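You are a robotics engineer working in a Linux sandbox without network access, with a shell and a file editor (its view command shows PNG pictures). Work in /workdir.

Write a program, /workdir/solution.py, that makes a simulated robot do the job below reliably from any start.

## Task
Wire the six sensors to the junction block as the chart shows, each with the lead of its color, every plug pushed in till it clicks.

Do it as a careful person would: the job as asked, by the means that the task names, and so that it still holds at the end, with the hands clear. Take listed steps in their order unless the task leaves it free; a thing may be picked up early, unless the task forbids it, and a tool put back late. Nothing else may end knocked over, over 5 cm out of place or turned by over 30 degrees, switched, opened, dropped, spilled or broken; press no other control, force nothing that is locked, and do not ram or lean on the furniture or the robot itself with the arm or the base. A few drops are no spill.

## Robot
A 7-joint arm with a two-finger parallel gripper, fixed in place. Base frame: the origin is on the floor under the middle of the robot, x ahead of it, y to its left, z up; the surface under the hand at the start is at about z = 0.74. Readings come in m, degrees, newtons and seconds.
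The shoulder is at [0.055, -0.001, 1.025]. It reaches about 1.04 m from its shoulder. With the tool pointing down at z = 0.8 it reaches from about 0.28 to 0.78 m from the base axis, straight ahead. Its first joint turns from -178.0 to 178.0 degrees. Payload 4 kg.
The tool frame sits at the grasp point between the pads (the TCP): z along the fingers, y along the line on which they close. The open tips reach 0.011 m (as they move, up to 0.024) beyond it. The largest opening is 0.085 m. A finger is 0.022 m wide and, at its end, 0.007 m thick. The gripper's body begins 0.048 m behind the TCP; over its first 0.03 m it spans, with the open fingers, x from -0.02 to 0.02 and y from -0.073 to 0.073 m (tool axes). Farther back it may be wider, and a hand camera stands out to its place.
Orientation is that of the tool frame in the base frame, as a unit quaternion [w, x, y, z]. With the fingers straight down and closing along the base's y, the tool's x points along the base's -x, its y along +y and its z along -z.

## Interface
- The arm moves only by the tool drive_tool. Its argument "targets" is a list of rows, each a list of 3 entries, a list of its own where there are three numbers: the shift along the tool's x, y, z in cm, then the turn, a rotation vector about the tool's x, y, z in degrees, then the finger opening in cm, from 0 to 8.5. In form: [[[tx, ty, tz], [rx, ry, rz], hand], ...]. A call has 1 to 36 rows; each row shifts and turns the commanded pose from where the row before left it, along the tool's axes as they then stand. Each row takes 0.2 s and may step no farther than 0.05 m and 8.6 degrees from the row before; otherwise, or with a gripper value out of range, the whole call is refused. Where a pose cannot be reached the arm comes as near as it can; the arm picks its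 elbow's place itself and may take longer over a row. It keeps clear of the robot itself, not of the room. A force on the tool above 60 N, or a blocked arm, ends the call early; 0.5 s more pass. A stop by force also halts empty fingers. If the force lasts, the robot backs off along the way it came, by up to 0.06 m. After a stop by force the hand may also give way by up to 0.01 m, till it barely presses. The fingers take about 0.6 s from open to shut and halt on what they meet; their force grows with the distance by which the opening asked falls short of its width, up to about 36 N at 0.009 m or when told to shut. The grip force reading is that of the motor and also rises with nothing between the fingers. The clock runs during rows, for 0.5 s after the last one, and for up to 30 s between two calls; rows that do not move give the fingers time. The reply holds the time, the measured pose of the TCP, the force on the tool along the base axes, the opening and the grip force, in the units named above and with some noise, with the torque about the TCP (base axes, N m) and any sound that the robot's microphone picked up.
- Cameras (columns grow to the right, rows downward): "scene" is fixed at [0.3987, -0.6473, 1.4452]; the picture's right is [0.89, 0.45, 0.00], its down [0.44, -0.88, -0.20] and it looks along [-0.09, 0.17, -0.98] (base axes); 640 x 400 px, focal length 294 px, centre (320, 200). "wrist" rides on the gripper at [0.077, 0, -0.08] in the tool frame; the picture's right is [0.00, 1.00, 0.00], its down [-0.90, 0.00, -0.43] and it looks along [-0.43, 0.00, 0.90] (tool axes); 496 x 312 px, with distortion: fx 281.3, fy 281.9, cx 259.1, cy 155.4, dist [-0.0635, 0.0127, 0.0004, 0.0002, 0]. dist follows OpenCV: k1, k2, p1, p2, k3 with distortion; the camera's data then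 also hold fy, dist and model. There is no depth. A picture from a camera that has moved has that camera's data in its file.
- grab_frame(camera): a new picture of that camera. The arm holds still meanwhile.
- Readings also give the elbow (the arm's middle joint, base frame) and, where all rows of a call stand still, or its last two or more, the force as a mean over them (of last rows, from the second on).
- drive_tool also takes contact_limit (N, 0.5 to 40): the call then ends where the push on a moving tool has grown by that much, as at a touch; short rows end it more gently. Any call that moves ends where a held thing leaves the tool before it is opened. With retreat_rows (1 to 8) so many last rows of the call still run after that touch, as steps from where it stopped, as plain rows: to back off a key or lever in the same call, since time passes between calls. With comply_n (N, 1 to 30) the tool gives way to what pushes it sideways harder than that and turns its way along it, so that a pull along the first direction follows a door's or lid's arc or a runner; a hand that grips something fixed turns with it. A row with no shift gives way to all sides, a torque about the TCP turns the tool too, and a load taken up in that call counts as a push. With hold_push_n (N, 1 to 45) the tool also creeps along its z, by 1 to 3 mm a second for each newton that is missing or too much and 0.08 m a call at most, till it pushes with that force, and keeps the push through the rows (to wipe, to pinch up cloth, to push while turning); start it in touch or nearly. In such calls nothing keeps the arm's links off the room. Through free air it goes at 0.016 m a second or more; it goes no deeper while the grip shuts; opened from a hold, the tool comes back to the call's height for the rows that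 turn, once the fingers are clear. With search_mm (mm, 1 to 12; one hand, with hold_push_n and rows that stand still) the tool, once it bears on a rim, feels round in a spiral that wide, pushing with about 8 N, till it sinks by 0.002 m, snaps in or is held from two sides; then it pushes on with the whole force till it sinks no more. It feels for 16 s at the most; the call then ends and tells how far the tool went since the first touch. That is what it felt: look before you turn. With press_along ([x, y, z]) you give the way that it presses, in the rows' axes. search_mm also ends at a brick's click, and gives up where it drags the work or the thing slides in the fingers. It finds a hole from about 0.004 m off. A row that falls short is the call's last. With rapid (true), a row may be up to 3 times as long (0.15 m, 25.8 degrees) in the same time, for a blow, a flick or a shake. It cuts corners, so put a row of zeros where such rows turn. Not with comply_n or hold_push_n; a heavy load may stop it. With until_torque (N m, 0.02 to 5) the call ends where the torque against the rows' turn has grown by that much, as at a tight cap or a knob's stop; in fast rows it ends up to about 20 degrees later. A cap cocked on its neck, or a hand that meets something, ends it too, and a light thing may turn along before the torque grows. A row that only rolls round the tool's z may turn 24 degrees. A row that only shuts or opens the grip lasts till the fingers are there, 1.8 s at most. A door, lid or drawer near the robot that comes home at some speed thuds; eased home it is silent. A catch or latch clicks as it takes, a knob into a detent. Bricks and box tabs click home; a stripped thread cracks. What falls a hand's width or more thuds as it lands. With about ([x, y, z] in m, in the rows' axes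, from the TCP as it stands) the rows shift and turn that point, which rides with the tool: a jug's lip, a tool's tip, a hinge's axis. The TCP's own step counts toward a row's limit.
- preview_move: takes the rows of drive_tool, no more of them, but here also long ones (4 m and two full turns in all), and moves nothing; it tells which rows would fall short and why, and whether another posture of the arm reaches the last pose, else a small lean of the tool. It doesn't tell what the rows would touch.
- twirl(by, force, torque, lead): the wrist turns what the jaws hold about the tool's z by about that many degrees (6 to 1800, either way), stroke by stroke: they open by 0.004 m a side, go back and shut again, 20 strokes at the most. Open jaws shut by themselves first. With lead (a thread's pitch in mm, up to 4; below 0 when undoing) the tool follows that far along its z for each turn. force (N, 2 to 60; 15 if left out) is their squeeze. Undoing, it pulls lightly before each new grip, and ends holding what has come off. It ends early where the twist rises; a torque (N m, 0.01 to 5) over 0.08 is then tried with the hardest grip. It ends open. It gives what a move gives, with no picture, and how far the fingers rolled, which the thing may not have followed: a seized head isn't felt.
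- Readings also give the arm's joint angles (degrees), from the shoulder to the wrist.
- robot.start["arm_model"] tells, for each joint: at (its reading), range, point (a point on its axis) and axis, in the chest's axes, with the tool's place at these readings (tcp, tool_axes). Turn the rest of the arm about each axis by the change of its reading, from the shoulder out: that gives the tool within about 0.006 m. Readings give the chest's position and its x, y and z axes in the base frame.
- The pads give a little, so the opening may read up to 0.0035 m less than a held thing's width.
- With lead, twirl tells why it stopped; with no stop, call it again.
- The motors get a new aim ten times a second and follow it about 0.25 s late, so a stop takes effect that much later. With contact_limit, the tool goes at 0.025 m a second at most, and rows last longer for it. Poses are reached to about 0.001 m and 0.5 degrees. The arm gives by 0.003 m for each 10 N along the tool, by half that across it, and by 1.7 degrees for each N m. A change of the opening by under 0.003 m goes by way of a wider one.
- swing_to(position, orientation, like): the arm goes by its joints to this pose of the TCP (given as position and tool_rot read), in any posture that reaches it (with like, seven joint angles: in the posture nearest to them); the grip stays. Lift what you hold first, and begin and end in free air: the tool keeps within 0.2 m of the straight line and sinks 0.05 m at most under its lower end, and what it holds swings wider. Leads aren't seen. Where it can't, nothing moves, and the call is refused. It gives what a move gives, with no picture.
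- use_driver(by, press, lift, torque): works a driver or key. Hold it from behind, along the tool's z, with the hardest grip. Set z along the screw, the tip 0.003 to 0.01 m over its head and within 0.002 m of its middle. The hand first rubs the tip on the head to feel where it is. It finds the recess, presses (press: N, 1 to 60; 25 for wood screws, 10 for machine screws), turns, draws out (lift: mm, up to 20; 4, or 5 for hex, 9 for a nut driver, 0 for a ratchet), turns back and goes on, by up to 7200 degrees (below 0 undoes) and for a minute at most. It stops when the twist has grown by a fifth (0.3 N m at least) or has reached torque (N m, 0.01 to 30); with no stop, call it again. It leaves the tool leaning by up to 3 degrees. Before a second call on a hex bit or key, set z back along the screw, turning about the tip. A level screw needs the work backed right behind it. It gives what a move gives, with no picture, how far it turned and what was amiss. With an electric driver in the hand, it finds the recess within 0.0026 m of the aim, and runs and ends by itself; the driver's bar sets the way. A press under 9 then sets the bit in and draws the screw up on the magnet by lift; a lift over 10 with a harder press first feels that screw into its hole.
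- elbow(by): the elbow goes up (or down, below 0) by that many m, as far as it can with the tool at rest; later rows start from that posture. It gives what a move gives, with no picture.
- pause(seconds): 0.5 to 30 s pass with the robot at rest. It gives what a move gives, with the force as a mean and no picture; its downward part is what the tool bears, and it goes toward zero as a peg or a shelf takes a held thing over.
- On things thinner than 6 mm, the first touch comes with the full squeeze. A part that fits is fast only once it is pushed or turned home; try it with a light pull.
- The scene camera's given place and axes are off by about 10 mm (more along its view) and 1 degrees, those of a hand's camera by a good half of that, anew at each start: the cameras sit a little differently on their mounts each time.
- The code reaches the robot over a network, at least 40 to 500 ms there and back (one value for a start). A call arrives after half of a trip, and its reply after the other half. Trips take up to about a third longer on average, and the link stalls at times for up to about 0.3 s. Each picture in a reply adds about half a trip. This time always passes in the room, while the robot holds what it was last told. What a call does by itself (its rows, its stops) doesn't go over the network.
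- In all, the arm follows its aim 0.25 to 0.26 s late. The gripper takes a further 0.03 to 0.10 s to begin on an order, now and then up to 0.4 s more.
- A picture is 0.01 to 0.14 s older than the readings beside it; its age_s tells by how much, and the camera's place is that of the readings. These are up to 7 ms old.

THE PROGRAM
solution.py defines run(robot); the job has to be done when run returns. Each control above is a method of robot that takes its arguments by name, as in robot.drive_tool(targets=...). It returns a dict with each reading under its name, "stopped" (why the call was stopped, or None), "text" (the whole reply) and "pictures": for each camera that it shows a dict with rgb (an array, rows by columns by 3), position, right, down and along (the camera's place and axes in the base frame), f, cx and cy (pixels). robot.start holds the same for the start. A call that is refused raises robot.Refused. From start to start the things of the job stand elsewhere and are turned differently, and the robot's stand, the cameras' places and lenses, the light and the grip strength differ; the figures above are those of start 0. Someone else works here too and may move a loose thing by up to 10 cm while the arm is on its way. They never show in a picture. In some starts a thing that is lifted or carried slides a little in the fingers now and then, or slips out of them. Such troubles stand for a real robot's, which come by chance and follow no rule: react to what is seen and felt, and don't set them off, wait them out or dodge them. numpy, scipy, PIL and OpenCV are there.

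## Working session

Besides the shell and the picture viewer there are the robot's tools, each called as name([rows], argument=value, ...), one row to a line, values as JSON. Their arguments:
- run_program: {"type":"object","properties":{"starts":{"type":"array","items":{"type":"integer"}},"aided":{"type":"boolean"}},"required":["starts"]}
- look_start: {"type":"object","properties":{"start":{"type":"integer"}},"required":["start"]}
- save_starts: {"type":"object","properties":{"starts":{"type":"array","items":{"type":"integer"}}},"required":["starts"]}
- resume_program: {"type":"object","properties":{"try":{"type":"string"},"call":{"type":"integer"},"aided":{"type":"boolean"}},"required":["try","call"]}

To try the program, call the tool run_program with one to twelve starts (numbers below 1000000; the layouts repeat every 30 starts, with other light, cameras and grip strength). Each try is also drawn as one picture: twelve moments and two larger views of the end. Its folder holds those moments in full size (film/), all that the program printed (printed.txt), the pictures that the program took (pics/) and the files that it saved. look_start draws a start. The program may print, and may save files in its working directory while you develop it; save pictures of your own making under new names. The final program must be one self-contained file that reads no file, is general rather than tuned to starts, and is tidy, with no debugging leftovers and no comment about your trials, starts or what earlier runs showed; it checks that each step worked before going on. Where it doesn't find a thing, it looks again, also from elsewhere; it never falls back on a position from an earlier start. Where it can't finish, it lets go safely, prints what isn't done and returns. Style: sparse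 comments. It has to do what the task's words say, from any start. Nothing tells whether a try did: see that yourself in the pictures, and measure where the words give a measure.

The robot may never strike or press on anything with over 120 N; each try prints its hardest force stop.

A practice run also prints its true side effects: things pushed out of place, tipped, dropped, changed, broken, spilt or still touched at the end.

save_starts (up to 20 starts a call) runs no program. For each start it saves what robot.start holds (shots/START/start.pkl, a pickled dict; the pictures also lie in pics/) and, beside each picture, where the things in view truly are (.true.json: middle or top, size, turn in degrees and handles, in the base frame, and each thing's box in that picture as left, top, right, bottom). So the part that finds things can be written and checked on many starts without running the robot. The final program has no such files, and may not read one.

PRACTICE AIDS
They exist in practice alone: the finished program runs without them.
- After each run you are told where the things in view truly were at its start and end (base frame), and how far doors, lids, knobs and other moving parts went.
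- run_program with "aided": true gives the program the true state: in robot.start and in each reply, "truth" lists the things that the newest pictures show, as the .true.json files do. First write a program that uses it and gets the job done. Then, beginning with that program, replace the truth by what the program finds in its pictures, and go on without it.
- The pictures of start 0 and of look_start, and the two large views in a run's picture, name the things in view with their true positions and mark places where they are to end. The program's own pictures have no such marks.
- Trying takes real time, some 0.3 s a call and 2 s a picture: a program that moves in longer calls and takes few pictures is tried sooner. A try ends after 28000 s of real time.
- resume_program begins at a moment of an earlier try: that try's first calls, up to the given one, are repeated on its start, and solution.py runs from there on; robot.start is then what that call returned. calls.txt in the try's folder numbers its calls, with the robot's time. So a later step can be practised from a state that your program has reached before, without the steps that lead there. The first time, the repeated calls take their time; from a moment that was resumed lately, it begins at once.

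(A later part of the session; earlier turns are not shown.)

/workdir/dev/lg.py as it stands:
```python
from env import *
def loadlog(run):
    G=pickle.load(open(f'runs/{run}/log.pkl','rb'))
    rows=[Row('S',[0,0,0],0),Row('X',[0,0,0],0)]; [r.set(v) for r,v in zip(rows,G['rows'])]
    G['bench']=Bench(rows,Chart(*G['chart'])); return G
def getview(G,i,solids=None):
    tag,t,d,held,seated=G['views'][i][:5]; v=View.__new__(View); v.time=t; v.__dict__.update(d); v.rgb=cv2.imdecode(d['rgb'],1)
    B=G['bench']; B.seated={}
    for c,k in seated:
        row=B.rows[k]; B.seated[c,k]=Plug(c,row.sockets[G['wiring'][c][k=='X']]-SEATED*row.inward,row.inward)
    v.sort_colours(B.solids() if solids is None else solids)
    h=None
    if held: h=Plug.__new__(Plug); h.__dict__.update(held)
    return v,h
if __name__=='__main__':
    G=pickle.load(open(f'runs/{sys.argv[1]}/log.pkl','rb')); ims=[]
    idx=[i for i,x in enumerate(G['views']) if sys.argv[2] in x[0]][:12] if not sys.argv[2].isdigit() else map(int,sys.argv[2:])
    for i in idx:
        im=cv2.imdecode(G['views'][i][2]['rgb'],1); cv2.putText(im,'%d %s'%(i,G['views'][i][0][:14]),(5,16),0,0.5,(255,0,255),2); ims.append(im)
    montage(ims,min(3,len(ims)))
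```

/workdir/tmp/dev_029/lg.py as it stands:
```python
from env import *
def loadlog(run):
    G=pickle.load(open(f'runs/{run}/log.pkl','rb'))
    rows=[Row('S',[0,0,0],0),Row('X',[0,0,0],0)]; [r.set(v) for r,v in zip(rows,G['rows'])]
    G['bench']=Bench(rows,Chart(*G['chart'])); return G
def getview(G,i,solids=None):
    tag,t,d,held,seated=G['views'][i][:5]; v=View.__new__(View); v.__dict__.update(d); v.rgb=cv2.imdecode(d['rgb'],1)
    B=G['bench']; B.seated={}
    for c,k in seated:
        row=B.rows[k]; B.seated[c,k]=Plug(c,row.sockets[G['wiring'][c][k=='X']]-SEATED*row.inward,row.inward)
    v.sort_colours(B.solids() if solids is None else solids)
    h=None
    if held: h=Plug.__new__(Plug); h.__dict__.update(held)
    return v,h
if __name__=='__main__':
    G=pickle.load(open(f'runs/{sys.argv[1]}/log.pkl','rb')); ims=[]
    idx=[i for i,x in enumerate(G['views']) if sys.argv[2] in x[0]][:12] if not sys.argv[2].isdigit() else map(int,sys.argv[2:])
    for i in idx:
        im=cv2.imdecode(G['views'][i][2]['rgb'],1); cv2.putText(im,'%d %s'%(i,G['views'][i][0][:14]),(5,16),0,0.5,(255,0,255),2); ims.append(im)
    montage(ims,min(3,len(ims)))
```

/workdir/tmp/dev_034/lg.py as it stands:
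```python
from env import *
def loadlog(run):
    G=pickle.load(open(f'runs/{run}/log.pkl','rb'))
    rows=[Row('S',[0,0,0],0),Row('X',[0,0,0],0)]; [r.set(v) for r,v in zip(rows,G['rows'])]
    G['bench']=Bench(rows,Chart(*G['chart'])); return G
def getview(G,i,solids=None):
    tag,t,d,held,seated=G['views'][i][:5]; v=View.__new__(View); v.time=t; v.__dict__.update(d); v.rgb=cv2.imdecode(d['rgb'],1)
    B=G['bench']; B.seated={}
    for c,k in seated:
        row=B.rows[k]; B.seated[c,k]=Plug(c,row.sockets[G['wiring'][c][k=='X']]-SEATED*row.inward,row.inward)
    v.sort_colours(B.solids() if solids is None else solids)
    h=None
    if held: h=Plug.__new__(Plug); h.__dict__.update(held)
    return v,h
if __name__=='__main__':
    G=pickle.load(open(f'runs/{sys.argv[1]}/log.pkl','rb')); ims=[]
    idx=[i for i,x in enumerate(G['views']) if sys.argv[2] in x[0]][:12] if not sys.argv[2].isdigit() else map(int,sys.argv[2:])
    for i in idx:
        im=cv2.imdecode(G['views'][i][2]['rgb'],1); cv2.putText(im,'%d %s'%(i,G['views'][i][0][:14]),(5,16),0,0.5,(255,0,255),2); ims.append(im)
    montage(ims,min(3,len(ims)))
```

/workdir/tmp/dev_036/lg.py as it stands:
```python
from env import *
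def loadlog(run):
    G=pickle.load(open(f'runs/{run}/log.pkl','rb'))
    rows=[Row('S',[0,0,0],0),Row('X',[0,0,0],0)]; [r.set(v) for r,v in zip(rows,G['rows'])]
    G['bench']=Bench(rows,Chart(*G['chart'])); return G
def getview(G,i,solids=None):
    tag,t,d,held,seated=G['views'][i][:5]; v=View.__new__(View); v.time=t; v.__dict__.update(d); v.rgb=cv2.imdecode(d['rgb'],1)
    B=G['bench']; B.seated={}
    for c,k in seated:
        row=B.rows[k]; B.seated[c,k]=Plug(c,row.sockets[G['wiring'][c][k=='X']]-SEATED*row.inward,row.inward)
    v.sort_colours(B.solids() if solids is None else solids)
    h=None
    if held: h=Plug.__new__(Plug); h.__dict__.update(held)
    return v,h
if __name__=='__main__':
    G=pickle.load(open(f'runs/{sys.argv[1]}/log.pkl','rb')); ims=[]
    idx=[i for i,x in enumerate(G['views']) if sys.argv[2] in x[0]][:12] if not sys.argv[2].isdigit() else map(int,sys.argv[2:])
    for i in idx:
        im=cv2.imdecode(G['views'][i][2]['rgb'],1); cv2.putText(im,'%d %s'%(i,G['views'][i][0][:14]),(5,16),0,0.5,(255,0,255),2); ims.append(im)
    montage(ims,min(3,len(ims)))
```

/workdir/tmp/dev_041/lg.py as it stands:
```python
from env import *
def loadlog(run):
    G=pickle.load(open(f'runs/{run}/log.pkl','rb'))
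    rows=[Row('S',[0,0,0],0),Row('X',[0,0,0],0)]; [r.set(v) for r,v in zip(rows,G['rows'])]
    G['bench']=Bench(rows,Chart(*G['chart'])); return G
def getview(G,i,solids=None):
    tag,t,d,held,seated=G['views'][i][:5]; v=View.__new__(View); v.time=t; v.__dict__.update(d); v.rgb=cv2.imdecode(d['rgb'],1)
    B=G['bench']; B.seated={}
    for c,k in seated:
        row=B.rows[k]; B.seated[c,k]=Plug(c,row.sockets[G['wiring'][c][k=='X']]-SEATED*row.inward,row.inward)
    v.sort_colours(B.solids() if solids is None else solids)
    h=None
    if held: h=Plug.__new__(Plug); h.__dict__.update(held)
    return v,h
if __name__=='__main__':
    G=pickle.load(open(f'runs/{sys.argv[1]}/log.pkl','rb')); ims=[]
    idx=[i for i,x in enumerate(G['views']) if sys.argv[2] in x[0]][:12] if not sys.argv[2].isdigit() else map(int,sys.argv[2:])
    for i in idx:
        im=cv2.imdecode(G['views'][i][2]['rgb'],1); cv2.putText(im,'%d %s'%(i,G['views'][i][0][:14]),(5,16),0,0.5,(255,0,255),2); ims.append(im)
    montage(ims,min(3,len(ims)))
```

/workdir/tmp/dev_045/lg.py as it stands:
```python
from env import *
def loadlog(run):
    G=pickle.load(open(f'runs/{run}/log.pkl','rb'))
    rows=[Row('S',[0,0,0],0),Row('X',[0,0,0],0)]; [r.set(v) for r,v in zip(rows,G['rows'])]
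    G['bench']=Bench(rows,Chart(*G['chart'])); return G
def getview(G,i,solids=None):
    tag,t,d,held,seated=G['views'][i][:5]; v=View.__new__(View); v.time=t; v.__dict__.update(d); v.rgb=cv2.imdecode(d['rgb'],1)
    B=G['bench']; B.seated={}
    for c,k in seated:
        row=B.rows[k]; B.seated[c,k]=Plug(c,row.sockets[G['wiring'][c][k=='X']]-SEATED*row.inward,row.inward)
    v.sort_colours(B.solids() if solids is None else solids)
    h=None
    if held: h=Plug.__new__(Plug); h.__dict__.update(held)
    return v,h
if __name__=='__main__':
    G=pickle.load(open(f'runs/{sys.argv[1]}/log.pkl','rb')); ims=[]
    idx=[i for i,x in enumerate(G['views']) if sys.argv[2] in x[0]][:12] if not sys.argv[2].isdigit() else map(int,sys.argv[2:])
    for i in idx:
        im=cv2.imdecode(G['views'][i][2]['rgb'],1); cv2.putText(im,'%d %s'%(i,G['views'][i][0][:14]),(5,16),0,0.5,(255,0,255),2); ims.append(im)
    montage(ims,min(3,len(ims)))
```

run_program(starts=[240,241,242,243,244,247,251,254])

```text
start 240: the program ran to its end; ended at 427 s after 175 calls; force stops 0; side effects: none; picture: runs/046_start240/film.png
truly, at the start (base frame, m): yellow lead middle [0.111, -0.444, 0.743]; yellow plug middle [0.2, -0.544, 0.747], turned -148.0 degrees; yellow plug middle [0.162, -0.568, 0.747], turned -148.0 degrees; green lead middle [0.76, 0.114, 0.743]; green plug middle [0.882, 0.057, 0.747], turned -125.0 degrees; green plug middle [0.856, 0.02, 0.747], turned -125.0 degrees; orange lead middle [0.079, -0.726, 0.743]; orange plug middle [0.196, -0.791, 0.747], turned -128.0 degrees; orange plug middle [0.168, -0.826, 0.747], turned -128.0 degrees; blue lead middle [0.661, -0.066, 0.743]; blue plug middle [0.747, -0.162, 0.747], turned -138.0 degrees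; blue plug middle [0.714, -0.192, 0.747], turned -138.0 degrees; red lead middle [0.714, 0.06, 0.743]; red plug middle [0.83, -0.008, 0.747], turned -130.0 degrees; red plug middle [0.801, -0.043, 0.747], turned -130.0 degrees; white lead middle [0.109, -0.542, 0.743]
truly, at the end (base frame, m): yellow lead middle [0.13, -0.436, 0.743]; yellow plug middle [0.234, -0.519, 0.747], turned -133.0 degrees; yellow plug middle [0.223, -0.529, 0.747], turned -133.0 degrees; green lead middle [0.764, 0.104, 0.743]; green plug middle [0.882, 0.057, 0.747], turned -125.0 degrees; green plug middle [0.874, 0.017, 0.747], turned -121.0 degrees; orange lead middle [0.082, -0.692, 0.745]; orange plug middle [0.214, -0.701, 0.75], turned -121.0 degrees; orange plug middle [-0.012, -0.584, 0.747], turned 48.0 degrees; white lead middle [0.069, -0.55, 0.744]; white plug middle [0.18, -0.506, 0.747], turned -127.0 degrees; white plug middle [0.197, -0.652, 0.748], turned -120.0 degrees
Not wired: the yellow, green, orange, blue, red, white lead
cpu 37 views 40  420.2  ['112:drag white', '175:lower', '184:OK white c[-4.7, 0.3, 19.1] pitch10.0 yaw0.3 ', '197:drag red', '259:lower', '272:OK red c[2.2, 0.1, 19.6] pitch8.7 yaw-0.6 ', '285:drag orange', '350:lower', '410:lower', '420:OK orange c[-1.3, 0.0, 18.4] pitch12.7 yaw0.8 ']

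start 241: the program ran to its end; ended at 450 s after 180 calls; force stops 0; side effects: none; picture: runs/046_start241/film.png
truly, at the start (base frame, m): yellow lead middle [0.12, -0.505, 0.744]; yellow plug middle [0.246, -0.553, 0.747], turned -138.0 degrees; yellow plug middle [0.213, -0.583, 0.747], turned -138.0 degrees; green lead middle [0.791, 0.005, 0.743]; green plug middle [0.904, -0.067, 0.747], turned -132.0 degrees; green plug middle [0.874, -0.1, 0.747], turned -132.0 degrees; orange lead middle [0.145, -0.711, 0.743]; orange plug middle [0.255, -0.787, 0.747], turned -134.0 degrees; orange plug middle [0.224, -0.819, 0.747], turned -134.0 degrees; blue lead middle [0.668, -0.117, 0.744]; blue plug middle [0.692, -0.251, 0.747], turned -177.0 degrees; blue plug middle [0.649, -0.247, 0.747], turned -177.0 degrees; red lead middle [0.72, -0.071, 0.744]; red plug middle [0.832, -0.126, 0.747], turned -133.0 degrees; red plug middle [0.823, -0.166, 0.747], turned -128.0 degrees; white lead middle [-0.013, -0.514, 0.743]
truly, at the end (base frame, m): yellow lead middle [0.116, -0.509, 0.744]; yellow plug middle [0.246, -0.553, 0.747], turned -138.0 degrees; yellow plug middle [0.195, -0.605, 0.747], turned -146.0 degrees; green lead middle [0.791, 0.005, 0.743]; green plug middle [0.904, -0.067, 0.747], turned -132.0 degrees; green plug middle [0.874, -0.1, 0.747], turned -132.0 degrees; orange lead middle [0.142, -0.718, 0.743]; orange plug middle [0.258, -0.789, 0.747], turned -131.0 degrees; orange plug middle [0.22, -0.826, 0.748], turned -132.0 degrees; blue lead middle [0.737, -0.278, 0.743]; blue plug middle [0.61, -0.323, 0.747], turned 102.0 degrees; blue plug middle [0.607, -0.299, 0.747], turned 107.0 degrees; red lead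 middle [0.744, -0.108, 0.748]; red plug middle [0.786, -0.217, 0.748], turned 22.0 degrees; red plug middle [0.741, -0.236, 0.75], turned -33.0 degrees; white lead middle [0.069, -0.642, 0.746]
Not wired: the yellow, green, orange, blue, red, white lead
cpu 38 views 43  442.8  ['104:drag white', '163:lower', '172:OK white c[-5.2, 0.5, 16.4] pitch-2.1 yaw0.2 ', '185:drag red', '250:lower', '314:lower', '376:lower', '433:lower', '442:take_anew:no plug came into the fingers']

start 242: the program ran to its end; ended at 408 s after 150 calls; force stops 0; side effects: none; picture: runs/046_start242/film.png
truly, at the start (base frame, m): yellow lead middle [0.484, -0.331, 0.785]; yellow plug middle [0.582, -0.364, 0.747], turned -104.0 degrees; yellow plug middle [0.571, -0.408, 0.748], turned -104.0 degrees; green lead middle [0.414, 0.453, 0.743]; green plug middle [0.548, 0.457, 0.747], turned -98.0 degrees; green plug middle [0.542, 0.412, 0.747], turned -98.0 degrees; orange lead middle [0.384, -0.585, 0.743]; orange plug middle [0.515, -0.612, 0.747], turned -111.0 degrees; orange plug middle [0.499, -0.654, 0.747], turned -111.0 degrees; blue lead middle [0.59, 0.225, 0.743]; blue plug middle [0.724, 0.211, 0.747], turned -106.0 degrees; blue plug middle [0.712, 0.167, 0.747], turned -106.0 degrees; red lead middle [0.616, 0.361, 0.743]; red plug middle [0.75, 0.333, 0.747], turned -124.0 degrees; red plug middle [0.725, 0.296, 0.747], turned -124.0 degrees; white lead middle [0.457, -0.5, 0.743]
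truly, at the end (base frame, m): yellow lead middle [0.336, -0.095, 0.744]; yellow plug middle [0.459, -0.041, 0.75], turned -36.0 degrees; yellow plug middle [0.377, -0.261, 0.749], turned -155.0 degrees; green lead middle [0.416, 0.46, 0.743]; green plug middle [0.548, 0.457, 0.747], turned -98.0 degrees; green plug middle [0.545, 0.413, 0.747], turned -104.0 degrees; orange lead middle [0.384, -0.585, 0.743]; orange plug middle [0.515, -0.612, 0.747], turned -111.0 degrees; orange plug middle [0.499, -0.654, 0.747], turned -111.0 degrees; blue lead middle [0.589, 0.213, 0.743]; blue plug middle [0.727, 0.21, 0.747], turned -98.0 degrees; blue plug middle [0.712, 0.167, 0.747], turned -105.0 degrees; red lead middle [0.349, 0.288, 0.752]; red plug middle [0.374, 0.424, 0.748], turned -128.0 degrees; red plug middle [0.483, 0.334, 0.75], turned -83.0 degrees; white lead middle [0.457, -0.5, 0.743]
Not wired: the yellow, green, orange, blue, red, white lead
cpu 39 views 35  402.6  ['156:drag yellow', '235:lower', '239:OK yellow c[0.7, -0.3, 18.8] pitch0.3 yaw-0.4 ', '252:drag red', '325:lower', '399:lower', '402:work_along:the lead got away']

start 243: the program ran to its end; ended at 440 s after 168 calls; force stops 0; side effects: none; picture: runs/046_start243/film.png
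truly, at the start (base frame, m): yellow lead middle [0.045, -0.501, 0.743]; yellow plug middle [0.146, -0.589, 0.747], turned -141.0 degrees; yellow plug middle [0.111, -0.617, 0.747], turned -141.0 degrees; green lead middle [0.781, 0.07, 0.74]; green plug middle [0.84, -0.05, 0.747], turned -163.0 degrees; green plug middle [0.797, -0.063, 0.747], turned -163.0 degrees; orange lead middle [0.032, -0.787, 0.743]; orange plug middle [0.162, -0.818, 0.747], turned -113.0 degrees; orange plug middle [0.144, -0.86, 0.747], turned -113.0 degrees; blue lead middle [0.582, -0.115, 0.743]; blue plug middle [0.675, -0.211, 0.747], turned -146.0 degrees; blue plug middle [0.638, -0.237, 0.747], turned -146.0 degrees; red lead middle [0.656, -0.006, 0.743]; red plug middle [0.75, -0.101, 0.747], turned -145.0 degrees; red plug middle [0.713, -0.127, 0.747], turned -145.0 degrees; white lead middle [0.05, -0.617, 0.743]
truly, at the end (base frame, m): yellow lead middle [0.066, -0.386, 0.756]; yellow plug middle [0.192, -0.439, 0.747], turned 66.0 degrees; yellow plug middle [0.032, -0.507, 0.748], turned -36.0 degrees; green lead middle [0.839, -0.044, 0.743]; green plug middle [0.838, -0.186, 0.747], turned 174.0 degrees; green plug middle [0.82, -0.162, 0.747], turned -170.0 degrees; orange lead middle [0.032, -0.787, 0.743]; orange plug middle [0.162, -0.818, 0.747], turned -113.0 degrees; orange plug middle [0.144, -0.86, 0.747], turned -113.0 degrees; blue lead middle [0.591, -0.108, 0.744]; blue plug middle [0.672, -0.18, 0.748], turned -163.0 degrees; blue plug middle [0.718, -0.164, 0.747], turned -107.0 degrees; red lead middle [0.674, 0.024, 0.758]; red plug middle [0.78, -0.064, 0.748], turned 58.0 degrees; red plug middle [0.787, -0.03, 0.748], turned 46.0 degrees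; white lead middle [-0.034, -0.532, 0.758]
Not wired: the yellow, green, orange, blue, red, white lead
cpu 43 views 36  434.3  ['120:drag white', '120:hold_for:the lead offers no hold', '133:drag blue', '199:lower', '203:OK blue c[11.9, 0.1, 20.9] pitch2.0 yaw-0.8 ', '213:drag red', '280:lower', '284:OK red c[-3.1, -0.3, 18.9] pitch10.2 yaw-0.3 ', '298:drag yellow', '369:lower', '430:lower', '434:OK yellow c[5.7, -0.2, 17.8] pitch2.7 yaw0.7 ']

start 244: the program ran to its end; ended at 371 s after 137 calls; force stops 0; side effects: none; picture: runs/046_start244/film.png
truly, at the start (base frame, m): yellow lead middle [0.099, -0.56, 0.744]; yellow plug middle [0.221, -0.59, 0.747], turned -150.0 degrees; yellow plug middle [0.182, -0.612, 0.747], turned -150.0 degrees; green lead middle [0.743, -0.093, 0.745]; green plug middle [0.83, -0.194, 0.747], turned -151.0 degrees; green plug middle [0.79, -0.216, 0.747], turned -151.0 degrees; orange lead middle [0.094, -0.744, 0.743]; orange plug middle [0.192, -0.835, 0.747], turned -143.0 degrees; orange plug middle [0.156, -0.862, 0.747], turned -143.0 degrees; blue lead middle [0.609, -0.203, 0.743]; blue plug middle [0.664, -0.316, 0.747], turned -149.0 degrees; blue plug middle [0.625, -0.339, 0.747], turned -149.0 degrees; red lead middle [0.73, 0.011, 0.743]; red plug middle [0.78, -0.113, 0.747], turned -167.0 degrees; red plug middle [0.736, -0.123, 0.747], turned -167.0 degrees; white lead middle [0.206, -0.637, 0.745]
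truly, at the end (base frame, m): yellow lead middle [0.095, -0.562, 0.744]; yellow plug middle [0.203, -0.619, 0.747], turned -170.0 degrees; yellow plug middle [0.181, -0.613, 0.747], turned -151.0 degrees; green lead middle [0.743, -0.093, 0.745]; green plug middle [0.83, -0.194, 0.747], turned -151.0 degrees; green plug middle [0.79, -0.216, 0.747], turned -151.0 degrees; orange lead middle [0.013, -0.815, 0.679]; orange plug middle [0.133, -0.697, 0.748], turned -124.0 degrees; blue lead middle [0.609, -0.203, 0.743]; blue plug middle [0.664, -0.316, 0.747], turned -149.0 degrees; blue plug middle [0.625, -0.339, 0.747], turned -149.0 degrees; red lead middle [0.73, 0.011, 0.743]; red plug middle [0.78, -0.113, 0.747], turned -167.0 degrees; red plug middle [0.736, -0.123, 0.747], turned -167.0 degrees; white lead middle [0.019, -0.403, 0.745]; white plug middle [0.155, -0.475, 0.747], turned -143.0 degrees
Not wired: the yellow, green, orange, blue, red, white lead
cpu 41 views 32  362.6  ['174:drag white', '247:lower', '265:OK white c[5.9, -0.8, 19.9] pitch0.1 yaw-0.5 ', '277:drag orange', '350:lower', '362:work_along:the lead got away']

start 247: the program ran to its end; ended at 346 s after 126 calls; force stops 1, the hardest at 60 N; side effects: none; picture: runs/046_start247/film.png
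truly, at the start (base frame, m): yellow lead middle [0.53, -0.368, 0.743]; yellow plug middle [0.663, -0.34, 0.747], turned -93.0 degrees; yellow plug middle [0.661, -0.385, 0.747], turned -93.0 degrees; green lead middle [0.379, 0.429, 0.745]; green plug middle [0.494, 0.5, 0.747], turned -68.0 degrees; green plug middle [0.509, 0.457, 0.749], turned -67.0 degrees; orange lead middle [0.618, -0.541, 0.743]; orange plug middle [0.75, -0.515, 0.747], turned -114.0 degrees; orange plug middle [0.732, -0.556, 0.747], turned -114.0 degrees; blue lead middle [0.555, 0.291, 0.743]; blue plug middle [0.687, 0.269, 0.747], turned -109.0 degrees; blue plug middle [0.672, 0.226, 0.747], turned -109.0 degrees; red lead middle [0.472, 0.42, 0.743]; red plug middle [0.608, 0.431, 0.747], turned -93.0 degrees; red plug middle [0.599, 0.387, 0.747], turned -90.0 degrees; white lead middle [0.519, -0.5, 0.743]
truly, at the end (base frame, m): yellow lead middle [0.53, -0.368, 0.743]; yellow plug middle [0.663, -0.34, 0.747], turned -93.0 degrees; yellow plug middle [0.661, -0.385, 0.747], turned -93.0 degrees; green lead middle [0.622, 0.342, 0.765]; green plug middle [0.555, 0.264, 0.751], turned -90.0 degrees; green plug middle [0.645, 0.292, 0.752], turned -38.0 degrees; orange lead middle [0.326, -0.246, 0.744]; orange plug middle [0.423, -0.369, 0.75], turned 81.0 degrees; orange plug middle [0.448, -0.165, 0.747], turned 126.0 degrees; blue lead middle [0.586, 0.278, 0.743]; blue plug middle [0.706, 0.231, 0.747], turned -116.0 degrees; blue plug middle [0.705, 0.214, 0.747], turned -112.0 degrees; red lead middle [0.578, 0.411, 0.743]; red plug middle [0.71, 0.426, 0.747], turned -90.0 degrees; red plug middle [0.71, 0.41, 0.747], turned -85.0 degrees; white lead middle [0.517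, -0.495, 0.743]
Not wired: the yellow, green, orange, blue, red, white lead
cpu 38 views 25  341.0  ['125:drag green', '187:carry:the lead caught or slipped', '228:drag blue', "250:close_on:something is in the fingers' way", '262:drag orange', '335:lower', '339:work_along:the lead got away']

start 251: the program ran to its end; ended at 400 s after 130 calls; force stops 0; side effects: none; picture: runs/046_start251/film.png
truly, at the start (base frame, m): yellow lead middle [0.112, -0.577, 0.744]; yellow plug middle [0.24, -0.568, 0.747], turned -134.0 degrees; yellow plug middle [0.208, -0.6, 0.747], turned -134.0 degrees; green lead middle [0.793, -0.104, 0.743]; green plug middle [0.842, -0.229, 0.747], turned -168.0 degrees; green plug middle [0.798, -0.238, 0.747], turned -167.0 degrees; orange lead middle [0.068, -0.774, 0.743]; orange plug middle [0.191, -0.827, 0.747], turned -123.0 degrees; orange plug middle [0.167, -0.865, 0.747], turned -123.0 degrees; blue lead middle [0.593, -0.111, 0.743]; blue plug middle [0.712, -0.174, 0.747], turned -128.0 degrees; blue plug middle [0.684, -0.21, 0.747], turned -128.0 degrees; red lead middle [0.701, 0.005, 0.743]; red plug middle [0.781, -0.103, 0.748], turned -153.0 degrees; red plug middle [0.74, -0.123, 0.747], turned -153.0 degrees; white lead middle [0.149, -0.718, 0.743]
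truly, at the end (base frame, m): yellow lead middle [0.112, -0.577, 0.744]; yellow plug middle [0.24, -0.568, 0.747], turned -134.0 degrees; yellow plug middle [0.208, -0.6, 0.747], turned -134.0 degrees; green lead middle [0.784, -0.124, 0.743]; green plug middle [0.842, -0.229, 0.747], turned -169.0 degrees; green plug middle [0.833, -0.256, 0.747], turned -156.0 degrees; orange lead middle [0.07, -0.413, 0.746]; orange plug middle [0.002, -0.525, 0.747], turned 128.0 degrees; orange plug middle [0.216, -0.421, 0.747], turned -92.0 degrees; blue lead middle [0.593, -0.111, 0.743]; blue plug middle [0.712, -0.174, 0.747], turned -128.0 degrees; blue plug middle [0.684, -0.21, 0.747], turned -128.0 degrees; red lead middle [0.359, -0.147, 0.76]; red plug middle [0.448, -0.292, 0.82], turned 55.0 degrees; red plug middle [0.482, -0.022, 0.747], turned 113.0 degrees; white lead middle [0.149, -0.718, 0.743]
Not wired: the yellow, green, orange, blue, red, white lead
cpu 38 views 30  392.4  ['137:drag orange', '216:lower', '225:OK orange c[-3.3, -0.2, 18.2] pitch-0.7 yaw-0.9 ', '242:drag red', '316:lower', '387:lower', '392:OK red c[7.7, 0.0, 19.8] pitch1.9 yaw0.3 ']

start 254: the program ran to its end; ended at 472 s after 150 calls; force stops 0; side effects: cw green lead a on the floor; cw green lead b on the floor; cw orange lead is still touched; picture: runs/046_start254/film.png
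truly, at the start (base frame, m): yellow lead middle [0.317, -0.56, 0.743]; yellow plug middle [0.386, -0.677, 0.747], turned -171.0 degrees; yellow plug middle [0.342, -0.683, 0.747], turned -171.0 degrees; green lead middle [0.728, -0.082, 0.746]; green plug middle [0.866, -0.081, 0.747], turned -99.0 degrees; green plug middle [0.851, -0.127, 0.748], turned -95.0 degrees; orange lead middle [0.124, -0.693, 0.743]; orange plug middle [0.232, -0.772, 0.747], turned -136.0 degrees; orange plug middle [0.2, -0.803, 0.747], turned -136.0 degrees; blue lead middle [0.645, -0.136, 0.743]; blue plug middle [0.756, -0.214, 0.747], turned -132.0 degrees; blue plug middle [0.728, -0.237, 0.747], turned -134.0 degrees; red lead middle [0.713, -0.068, 0.743]; red plug middle [0.816, -0.152, 0.748], turned -139.0 degrees; red plug middle [0.784, -0.182, 0.747], turned -137.0 degrees; white lead middle [0.083, -0.615, 0.744]
truly, at the end (base frame, m): yellow lead middle [0.317, -0.56, 0.743]; yellow plug middle [0.386, -0.677, 0.747], turned -171.0 degrees; yellow plug middle [0.342, -0.683, 0.747], turned -171.0 degrees; orange lead middle [0.052, -0.392, 0.748]; orange plug middle [0.222, -0.408, 0.747], turned -118.0 degrees; orange plug middle [0.079, -0.449, 0.75], turned -47.0 degrees; blue lead middle [0.65, -0.134, 0.743]; blue plug middle [0.761, -0.219, 0.747], turned -136.0 degrees; red lead middle [0.584, -0.292, 0.783]; red plug middle [0.615, -0.173, 0.748], turned -113.0 degrees; white lead middle [0.062, -0.718, 0.743]; white plug middle [0.193, -0.7, 0.747], turned -100.0 degrees; white plug middle [0.189, -0.787, 0.748], turned -109.0 degrees
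ABORTED
cpu 40 views 34  471.9  ['134:drag red', '186:carry:the lead caught or slipped', '200:drag orange', '281:lower', '343:lower', '405:lower', '468:lower']
```

```bash
cd /workdir; for s in 240 241 242 243 244 247 251 254; do echo == $s; grep -e DRAG -e ' hold ' -e lowered -e regrip -e 'at hand' -e TROUBLE -e 'stop=[a-z]' runs/046_start$s/log.txt | grep -v 'contact_limit.: [4-9]} stop=None' | sed -e 's/F=\[.*\] off/off/' -e 's/b0.00 n0.00//' -e 's/array//' | cut -c1-120; done
```

```text
== 240
 112.2 DRAG white
 112.2  hold [0.439, 0.037, 0.025] yaw -16 0.026
 117.0  hold [0.438, 0.038, 0.025] yaw -13 0.026
 175.1  lowered white[0.44, 0.04, 0.007] y15 p0  hand [0.439, 0.041, 0.025] 0.0036
 176.0   at hand None
 178.3   regrip w=0.0031 dt=2.3 off=[-1.6  0.2  0. ]
 179.1   at hand (([38.1, -2.9]), 'yaw', -1, 'b0.00 n0.84')
 181.2   regrip w=0.0152 dt=2.1 off=[-0.5  0.5  0.5]
 182.0   at hand (([-7.7, -0.2]), 'yaw', 0, '')
 184.0   regrip w=0.0152 dt=2.0 off=[-0.3 -0.8  0.6]
 184.8   at hand (([-4.5, -1. ]), 'yaw', 0, '')
 197.6 DRAG red
 197.6  hold [-0.429, 0.052, 0.025] yaw 8 0.026
 203.0  hold [-0.428, 0.052, 0.025] yaw 8 0.026
 259.4  lowered red[-0.4, 0.02, 0.007] y-15 p0  hand [-0.4, 0.02, 0.025] 0.0042
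 260.2   at hand None
 262.3   regrip w=0.0037 dt=2.1 off=[-2.  -1.5  0.7]
 263.2   at hand None
 265.2   regrip w=0.0037 dt=2.0 off=[-0.2 -2.3  0. ]
 266.1   at hand (([40.9, -0.6]), 'yaw', 1, 'b0.94 n0.94')
 268.3   regrip w=0.0024 dt=2.2 off=[2.  2.7 1.6]
 269.1   at hand (([34. ,  3.4]), 'yaw', 0, 'b0.90 n0.90')
 271.3   regrip w=0.0147 dt=2.2 off=[ 1.2  2.6 -0.2]
 272.1   at hand (([0.8, 2.4]), 'yaw', 1, '')
 285.8 DRAG orange
 285.8  hold [0.529, 0.145, 0.027] yaw 2 0.026
 290.8  hold [0.528, 0.149, 0.027] yaw 5 0.026
 350.8  lowered orange[0.48, 0.04, 0.007] y15 p0  hand [0.482, 0.033, 0.028] 0.0036
 351.6   at hand None
 354.4   regrip w=0.0032 dt=2.8 off=[ 1.8 -1.7  0.6]
 355.3   at hand None
 357.4   regrip w=0.0032 dt=2.1 off=[-3.4 -2.6  0. ]
 358.2   at hand None
 361.4   regrip w=0.0034 dt=3.2 off=[ 1.2  2.6 -0.1]
 362.2   at hand None
 410.5  lowered orange[0.48, 0.04, 0.007] y15 p0  hand [0.479, 0.037, 0.028] 0.0034
 411.4   at hand None
 413.5   regrip w=0.0034 dt=2.1 off=[ 2.  -0.4 -0.8]
 414.3   at hand None
 416.5   regrip w=0.0032 dt=2.2 off=[-1.5 -0.8 -1. ]
 417.3   at hand (([35.1, -1.3]), 'yaw', -1, 'b0.92 n0.85')
 419.4   regrip w=0.0155 dt=2.1 off=[-0.4  0.7 -0.7]
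 420.2   at hand (([-2. ,  0.4]), 'yaw', -1, '')
== 241
 104.8 DRAG white
 104.8  hold [0.454, -0.063, 0.025] yaw -3 0.026
 109.8  hold [0.454, -0.063, 0.025] yaw -2 0.026
 163.6  lowered white[0.4, 0.02, 0.007] y14 p0  hand [0.399, 0.019, 0.026] 0.0042
 164.4   at hand None
 166.3   regrip w=0.0037 dt=1.9 off=[ 0.4 -1.1  0.2]
 167.0   at hand (([46.7, -1.2]), 'yaw', 2, 'b0.00 n0.90')
 169.3   regrip w=0.0085 dt=2.3 off=[0.3 0.2 1.1]
 170.1   at hand (([26. , -1.5]), 'yaw', -2, 'b0.00 n0.95')
 172.0   regrip w=0.0153 dt=1.9 off=[ 1.1 -0.1 -1.6]
 172.7   at hand (([-4.1, -0. ]), 'yaw', 0, '')
 185.7 DRAG red
 185.7  hold [-0.403, 0.149, 0.025] yaw 13 0.026
 192.6  hold [-0.404, 0.15, 0.025] yaw 11 0.026
 250.9  lowered red[-0.42, 0.04, 0.007] y-14 p0  hand [-0.42, 0.041, 0.029] 0.0041
 251.7   at hand (([42.6, -8.8]), 'yaw', -19, 'b0.95 n0.93')
 253.7   regrip w=0.0091 dt=2.0 off=[ 1.  -1.2 -0.9]
 254.5   at hand (([27.2,  2.9]), 'yaw', 6, 'b0.84 n0.87')
 256.5   regrip w=0.0087 dt=2.0 off=[ 0.5  1.3 -0.6]
 257.3   at hand (([25.6,  3.1]), 'yaw', 5, 'b0.86 n0.86')
 259.1   regrip w=0.0084 dt=1.8 off=[-1.2  0.8  0.8]
 259.9   at hand (([27.7,  0.9]), 'yaw', 5, 'b0.90 n0.86')
 261.8   regrip w=0.0090 dt=1.9 off=[-1.2 -1.3  0. ]
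 262.6   at hand (([25.2,  0.8]), 'yaw', 9, 'b0.81 n0.94')
 264.8   regrip w=0.0082 dt=2.2 off=[-0.5 -0.7 -0.4]
 265.6   at hand (([29.3,  1.4]), 'yaw', 7, 'b0.89 n0.93')
 314.3  lowered red[-0.42, 0.04, 0.007] y-14 p0  hand [-0.42, 0.038, 0.026] 0.0074
 315.1   at hand (([32. ,  1.1]), 'yaw', 3, 'b0.91 n0.92')
 317.1   regrip w=0.0049 dt=2.0 off=[-0.9  1.   0.8]
 317.9   at hand (([37.2,  0.4]), 'yaw', 2, 'b0.96 n0.83')
 319.8   regrip w=0.0057 dt=1.9 off=[ 0.8 -0.6 -0.7]
 320.5   at hand (([42.6,  1.5]), 'yaw', 3, 'b0.97 n0.83')
 323.2   regrip w=0.0057 dt=2.7 off=[ 1.9  1.5 -0.7]
 323.9   at hand (([40.7,  2.8]), 'yaw', 2, 'b0.97 n0.79')
 326.0   regrip w=0.0058 dt=2.1 off=[-1.9  0.8 -0.2]
 326.8   at hand (([41.2, -0.3]), 'yaw', 2, 'b0.97 n0.77')
 376.8  lowered red[-0.42, 0.04, 0.007] y-14 p0  hand [-0.423, 0.035, 0.028] 0.0048
 377.5   at hand (([40.7, -0.5]), 'yaw', -3, 'b0.98 n0.89')
 379.4   regrip w=0.0064 dt=1.9 off=[-2.  -1.4 -0.6]
 380.2   at hand (([42.6, -1.2]), 'yaw', 4, 'b0.97 n0.79')
 382.1   regrip w=0.0058 dt=1.9 off=[ 0.9  2.2 -0.9]
 382.8   at hand (([43.4,  3.1]), 'yaw', 4, 'b0.97 n0.77')
 384.8   regrip w=0.0058 dt=2.0 off=[-0.4 -0.1 -0.8]
 385.5   at hand (([41.8,  0.1]), 'yaw', 2, 'b0.97 n0.81')
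 433.4  lowered red[-0.42, 0.04, 0.007] y-14 p0  hand [-0.421, 0.037, 0.026] 0.0045
 434.2   at hand (([41.7, -0.3]), 'yaw', -1, 'b0.97 n0.83')
 436.1   regrip w=0.0037 dt=1.9 off=[-1.   0.9  0.7]
 436.8   at hand (([48.4, -2.7]), 'yaw', -4, 'b0.98 n0.79')
 438.7   regrip w=0.0042 dt=1.9 off=[1.7 0.4 1. ]
 439.5   at hand (([48.6,  0.5]), 'yaw', -2, 'b0.97 n0.80')
 442.0   regrip w=0.0042 dt=2.5 off=[-0.9 -0.7 -0.8]
 442.8   at hand (([37.1,  0.5]), 'yaw', 4, 'b0.92 n0.89')
 442.8 !! TROUBLE in take_anew no plug came into the fingers | None | w 0.0042 [-0.37, 0.192, 0.026] 
== 242
 156.6 DRAG yellow
 156.6  hold [0.299, 0.064, 0.025] yaw -15 0.026
 161.8  hold [0.227, -0.06, 0.027] yaw -50 0.026
 161.8  hold [0.227, -0.06, 0.027] yaw -50 0.026
 166.9  hold [0.3, 0.066, 0.025] yaw -12 0.026
 235.0      drive {'contact_limit': 4} stop=row 3: the force on the tool chang heard=None F=[0.3, -0.5, 1.5] w=0.0099 j=
 235.0  lowered yellow[0.12, -0.1, 0.007] y-90 p0  hand [0.12, -0.1, 0.027] 0.0099
 236.0   at hand (([24.1,  0.2]), 'yaw', 0, 'b0.81 n0.90')
 238.4   regrip w=0.0148 dt=2.4 off=[ 0.2 -0.3  0.1]
 239.4   at hand (([1. , 0.6]), 'yaw', 0, '')
 252.8 DRAG red
 252.8  hold [-0.431, 0.188, 0.025] yaw -14 0.026
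 260.7  hold [-0.43, 0.189, 0.025] yaw -14 0.026
 325.6  lowered red[-0.42, 0.02, 0.007] y0 p0  hand [-0.421, 0.019, 0.026] 0.0037
 326.6   at hand None
 328.9   regrip w=0.0037 dt=2.3 off=[-0.5  0.  -1.8]
 329.9   at hand None
 332.3   regrip w=0.0034 dt=2.4 off=[ 0.5 -0.8 -0.9]
 333.3   at hand (([38.5, -2.3]), 'yaw', -3, 'b0.92 n0.92')
 335.7   regrip w=0.0101 dt=2.4 off=[ 0.7 -0.4  1.4]
 336.6   at hand (([23.8, -1.4]), 'yaw', -6, 'b0.79 n0.93')
 339.0   regrip w=0.0149 dt=2.4 off=[-0.4  0.1 -0.3]
 340.0   at hand (([-9.9, -0.7]), 'yaw', 0, '')
 342.4   regrip w=0.0149 dt=2.4 off=[-0.4  0.6 -1. ]
 343.3   at hand (([-17.2,   0.5]), 'yaw', 0, '')
 345.6   regrip w=0.0149 dt=2.3 off=[0.4 0.1 1.4]
 346.6   at hand (([-19.3,   0.5]), 'yaw', -1, '')
 348.9   regrip w=0.0077 dt=2.3 off=[-0.6  0.5 -0.5]
 349.9   at hand None
 399.2  lowered red[-0.42, 0.02, 0.007] y0 p0  hand [-0.421, 0.02, 0.027] 0.0078
 400.2   at hand None
 402.6   regrip w=0.0000 dt=2.4 off=[-1.   0.2  0.6]
 402.6 !! TROUBLE in work_along the lead got away | None | w 0.0 [-0.42, 0.065, 0.027] 
== 243
 120.6 DRAG white
 120.6 !! TROUBLE in hold_for the lead offers no hold | None | w 0.0851 [0.351, 0.076, 0.315] 
 133.5 DRAG blue
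 133.5  hold [-0.341, 0.085, 0.025] yaw -12 0.026
 140.1  hold [-0.34, 0.09, 0.025] yaw -12 0.026
 199.7  lowered blue[-0.36, 0.04, 0.007] y0 p0  hand [-0.36, 0.041, 0.028] 0.0036
 200.6   at hand (([57.8, -9.5]), 'yaw', -12, 'b0.98 n0.90')
 203.0   regrip w=0.0154 dt=2.4 off=[3.3 6.3 1.5]
 203.9   at hand (([8.5, 6.4]), 'yaw', 1, '')
 213.7 DRAG red
 213.7  hold [-0.468, 0.085, 0.025] yaw -8 0.014
 220.9  hold [-0.468, 0.084, 0.025] yaw -8 0.014
 280.7  lowered red[-0.46, 0.04, 0.007] y-15 p0  hand [-0.46, 0.04, 0.026] 0.0037
 281.6   at hand (([37.8,  1.8]), 'yaw', 3, 'b0.91 n0.90')
 283.7   regrip w=0.0153 dt=2.1 off=[0.3 1.8 0.2]
 284.5   at hand (([-4.4,  1.6]), 'yaw', 0, '')
 298.8 DRAG yellow
 298.8  hold [0.351, -0.031, 0.025] yaw -4 0.026
 304.1  hold [0.349, -0.05, 0.025] yaw -5 0.026
 369.5      drive {'contact_limit': 4} stop=row 3: the force on the tool chang heard=None F=[0.5, -0.3, 1.9] w=0.0039 j=
 369.5  lowered yellow[0.28, -0.1, 0.007] y-90 p0  hand [0.279, -0.1, 0.029] 0.0039
 370.4   at hand None
 372.6   regrip w=0.0039 dt=2.2 off=[-1.6  1.   1.8]
 373.4   at hand None
 376.2   regrip w=0.0037 dt=2.8 off=[ 0.7 -3.4  2.1]
 377.1   at hand (([44. ,  3.3]), 'yaw', 0, 'b0.98 n0.83')
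 380.4   regrip w=0.0037 dt=3.3 off=[0.3 0.9 1.8]
 381.2   at hand (([38.5, -1.4]), 'yaw', -2, 'b0.95 n0.84')
 430.4  lowered yellow[0.28, -0.1, 0.007] y-90 p0  hand [0.279, -0.098, 0.028] 0.0037
 431.2   at hand (([38.1,  2.3]), 'yaw', 2, 'b0.95 n0.84')
 433.4   regrip w=0.0151 dt=2.2 off=[ 0.9  0.6 -1.4]
 434.3   at hand (([4.9, 0.5]), 'yaw', -1, '')
== 244
 174.2 DRAG white
 174.2  hold [0.359, 0.151, 0.025] yaw -14 0.026
 180.2  hold [0.359, 0.151, 0.025] yaw -14 0.026
 247.7  lowered white[0.26, -0.12, 0.007] y-89 p0  hand [0.26, -0.119, 0.028] 0.0036
 248.9   at hand None
 251.9   regrip w=0.0028 dt=3.0 off=[-2.1 -0.7 -1.6]
 253.2   at hand None
 256.1   regrip w=0.0033 dt=2.9 off=[ 0.5 -2.  -1.8]
 257.2   at hand (([38.4, -0.8]), 'yaw', 1, 'b0.00 n0.90')
 260.5   regrip w=0.0096 dt=3.3 off=[-1.3  0.1 -1.7]
 261.8   at hand (([24.4, -0.4]), 'yaw', 0, 'b0.00 n0.91')
 264.6   regrip w=0.0153 dt=2.8 off=[0.4 2.9 1.2]
 265.7   at hand (([ 3.4, -0.8]), 'yaw', 0, '')
 277.3 DRAG orange
 277.3  hold [0.444, 0.175, 0.027] yaw -10 0.026
 283.5  hold [0.444, 0.176, 0.027] yaw -9 0.026
 350.1  lowered orange[0.46, 0.04, 0.007] y14 p0  hand [0.463, 0.035, 0.028] 0.0034
 351.3   at hand None
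 354.1   regrip w=0.0034 dt=2.8 off=[-2.2  2.1  1.2]
 355.2   at hand None
 358.4   regrip w=0.0017 dt=3.2 off=[-1.5  0.4  2.9]
 359.5   at hand None
 362.6   regrip w=0.0001 dt=3.1 off=[1.8 1.7 2.9]
 362.6 !! TROUBLE in work_along the lead got away | None | w 0.0001 [0.423, 0.167, 0.03] 
== 247
 125.8 DRAG green
 125.8  hold [-0.442, -0.12, 0.025] yaw 20 0.026
 132.2  hold [-0.443, -0.117, 0.025] yaw 22 0.026
 187.3 !! TROUBLE in carry the lead caught or slipped | None | w 0.0036 [-0.152, -0.066, 0.596]  turn about the tool's z
 228.8 DRAG blue
 228.8  hold [-0.298, 0.131, 0.025] yaw -17 0.026
 236.2  hold [-0.335, 0.168, 0.025] yaw -21 0.026
 236.2  hold [-0.335, 0.168, 0.025] yaw -21 0.026
 239.7  hold [-0.33, 0.164, 0.025] yaw -26 0.026
 249.3      drive {'contact_limit': 6} stop=row 6: the force on the tool chang heard=None F=[-0.3, 0.2, 0.0] w=0.026 j= 
 250.7 !! TROUBLE in close_on something is in the fingers' way | None | w 0.026 [-0.33, 0.164, 0.121] 
 262.1 DRAG orange
 262.1  hold [0.455, 0.221, 0.028] yaw 11 0.026
 267.7  hold [0.451, 0.225, 0.028] yaw -1 0.026
 335.2  lowered orange[0.26, -0.1, 0.007] y-90 p0  hand [0.248, -0.1, 0.028] 0.0039
 336.2   at hand None
 339.6   regrip w=0.0000 dt=3.4 off=[ 3.  -1.5  2.2]
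 339.6 !! TROUBLE in work_along the lead got away | None | w 0.0 [0.308, -0.097, 0.028] 
 341.0      drive {} stop=row 1: the force on the tool passe heard=None F=[0.28, 0.75, 4.79] w=0.0104 j=[-56.2, 44.3, -1
== 251
 137.6 DRAG orange
 137.6  hold [0.466, 0.165, 0.028] yaw 10 0.026
 143.7  hold [0.466, 0.164, 0.028] yaw 10 0.026
 216.2  lowered orange[0.28, -0.1, 0.007] y-90 p0  hand [0.268, -0.1, 0.029] 0.0032
 217.4   at hand None
 220.9   regrip w=0.0031 dt=3.5 off=[ 0.2 -0.5 -0.1]
 222.1   at hand (([38.6, -0.3]), 'yaw', -2, 'b0.91 n0.85')
 224.8   regrip w=0.0149 dt=2.7 off=[-1.4  0.8  0.5]
 225.9   at hand (([-2.7, -1.2]), 'yaw', 1, '')
 242.6 DRAG red
 242.6  hold [-0.457, 0.069, 0.025] yaw -15 0.026
 250.6  hold [-0.457, 0.069, 0.025] yaw -15 0.026
 316.8  lowered red[-0.28, -0.12, 0.007] y90 p0  hand [-0.281, -0.12, 0.026] 0.0034
 317.9   at hand (([64. , -3.9]), 'yaw', -5, 'b0.98 n0.87')
 320.9   regrip w=0.0028 dt=3.0 off=[-0.  -1.1  0.3]
 322.1   at hand None
 324.9   regrip w=0.0028 dt=2.8 off=[ 0.7  0.5 -0.2]
 326.1   at hand (([ 61., -11.]), 'yaw', -13, 'b0.97 n0.85')
 329.0   regrip w=0.0095 dt=2.9 off=[-1.7  0.4  1. ]
 330.2   at hand (([22. ,  0.2]), 'yaw', -5, 'b0.72 n0.87')
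 387.2  lowered red[-0.28, -0.12, 0.007] y90 p0  hand [-0.278, -0.12, 0.028] 0.0087
 388.5   at hand (([22.3, -0.3]), 'yaw', -1, 'b0.74 n0.89')
 391.2   regrip w=0.0150 dt=2.7 off=[ 0.8 -0.   0.2]
 392.4   at hand (([ 8.3, -0.4]), 'yaw', 0, '')
== 254
 134.5 DRAG red
 134.5  hold [-0.428, 0.173, 0.027] yaw 0 0.026
 142.5  hold [-0.428, 0.17, 0.027] yaw -4 0.026
 186.5      drive {'contact_limit': 6} stop=row 14: the held thing left the to heard=thud, thud, thud, thud F=[1.1, 0.5,
 186.5 !! TROUBLE in carry the lead caught or slipped | stopped in row 14: the held thing left the tool; the commanded p
 200.6 DRAG orange
 200.6  hold [0.426, 0.195, 0.027] yaw 177 0.026
 206.4  hold [0.427, 0.185, 0.027] yaw 180 0.026
 281.3  lowered orange[0.26, -0.1, 0.007] y-89 p0  hand [0.268, -0.1, 0.028] 0.0036
 282.3   at hand None
 285.0   regrip w=0.0032 dt=2.7 off=[-0.1 -0.1  0.8]
 286.1   at hand None
 288.7   regrip w=0.0032 dt=2.6 off=[ 0.6  0.3 -0.9]
 289.8   at hand None
 292.4   regrip w=0.0032 dt=2.6 off=[-0.4  1.7 -0.7]
 293.5   at hand None
 343.4  lowered orange[0.26, -0.1, 0.007] y-89 p0  hand [0.259, -0.1, 0.027] 0.0032
 344.5   at hand None
 347.1   regrip w=0.0032 dt=2.6 off=[1.4 1.1 0.2]
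 348.1   at hand None
 350.9   regrip w=0.0036 dt=2.8 off=[ 0.6  0.5 -0.3]
 352.0   at hand None
 354.6   regrip w=0.0032 dt=2.6 off=[-1.1 -2.3 -0.4]
 355.6   at hand None
 405.5  lowered orange[0.26, -0.1, 0.007] y-89 p0  hand [0.262, -0.1, 0.027] 0.0032
 406.6   at hand None
 409.2   regrip w=0.0032 dt=2.6 off=[-0.8 -0.3 -1.2]
 410.2   at hand None
 412.9   regrip w=0.0033 dt=2.7 off=[-1.2  1.1  0.3]
 413.9   at hand None
 416.8   regrip w=0.0041 dt=2.9 off=[1.  0.3 0.8]
 417.9   at hand None
 468.1  lowered orange[0.26, -0.1, 0.007] y-89 p0  hand [0.259, -0.1, 0.028] 0.0041
 469.1   at hand None
 471.9   regrip w=0.0033 dt=2.8 off=[-0.8  0.9 -0.1]
```

```bash
cd /workdir; for s in 241 244 247 254; do echo $s $(grep -e 'view.*plug_at' -e 'view.*look_at_held' runs/046_start$s/log.txt | awk '{printf "%s:%s ", $3, $1}'); done; sed -n '/^ 335/,$p' runs/046_start247/log.txt | cut -c1-220; grep -B3 -A6 '187.3 !!' runs/046_start247/log.txt | cut -c1-330; python3 dev/lg.py 046_start241 22 23 24 25 27 28 30 33 37
```

```text
241 17:164.4 18:167.0 19:170.1 20:172.7 24:251.7 25:254.5 26:257.3 27:259.9 28:262.6 29:265.6 30:315.1 31:317.9 32:320.5 33:323.9 34:326.8 35:377.5 36:380.2 37:382.8 38:385.5 39:434.2 40:436.8 41:439.5 42:442.8
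244 21:248.9 22:253.2 23:257.2 24:261.8 25:265.7 29:351.3 30:355.2 31:359.5
247 24:336.2
254 21:282.3 22:286.1 23:289.8 24:293.5 25:344.5 26:348.1 27:352.0 28:355.6 29:406.6 30:410.2 31:413.9 32:417.9 33:469.1
 335.2  lowered orange[0.26, -0.1, 0.007] y-90 p0 b0.00 n0.00 hand [0.248, -0.1, 0.028] 0.0039
 335.2 WIRE orange[0.26, -0.1, 0.007] y-90 p0 b0.00 n0.00 tilt0 roll0 op0.026 cost0.0 INDIRECT []
 336.2    view 24 look_at_held/plug_at_hand/work_along [3, 46, 39, 127, 30, 1, -97]
 336.2   at hand None
 339.6   regrip w=0.0000 dt=3.4 F=[-0.4, 1.1, 2.6] off=[ 3.  -1.5  2.2]
 339.6 !! TROUBLE in work_along the lead got away | None | w 0.0 [0.308, -0.097, 0.028] 
 341.0      drive {} stop=row 1: the force on the tool passe heard=None F=[0.28, 0.75, 4.79] w=0.0104 j=[-56.2, 44.3, -11.9, 99.4, 14.0, 37.9, -53.7] 
 132.2 scan red[-0.438, 0.119, 0.007] y0 p0 b0.92 n0.72; red[-0.482, 0.127, 0.007] y-4 p0 b0.91 n0.76; blue[-0.321, 0.207, 0.007] y-19 p0 b0.90 n0.68; blue[-0.278, 0.192, 0.007] y-19 p0 b0.90 n0.68; green[-0.506, 0.029, 0.007] y20 p0 b0.88 n0.69 crowded; green[-0.548, 0.014, 0.007] y21 p0 b0.87 n0.72; white[0.422, 0.17, 0.007] y
 132.2  hold [-0.443, -0.117, 0.025] yaw 22 0.026
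 187.3      drive {'contact_limit': 6} stop= heard=None F=[-0.4, 0.2, -1.4] w=0.0036 j= 
 187.3 !! TROUBLE in carry the lead caught or slipped | None | w 0.0036 [-0.152, -0.066, 0.596]  turn about the tool's z of: [240.0, -110.0]
chest position: [0.0001, -0.0001, 1.0248]
chest axes: [[1.0, 0.0, 0.0], [0.0, 1.0, 0.0], [0.0, 0.0, 1.0]]
 225.3    view 17 scan/_work [37, 20, 5, 87, 0, 49, -3]
 228.8    view 18 scan/_work [45, -1, -2, 112, 4, 44, -10]
 228.8 scan red[-0.363, 0.152, 0.007] y-19 p0 b0.91 n0.71 crowded; red[-0.475, 0.174, 0.007] y-1 p0 b0.91 n0.70; blue[-0.313, 0.219, 0.007] y-20 p0 b0.89 n0.67; blue[-0.278, 0.192, 0.007] y-19 p0 b0.90 n0.68; white[0.422, 0.17, 0.007] y1 p0 b0.88 n0.69; yellow[0.335, 0.18, 0.007] y-2 p0 b0.95 n0.68; yellow[0.29, 0.183, 0.007] y-
 228.8 DRAG blue
```

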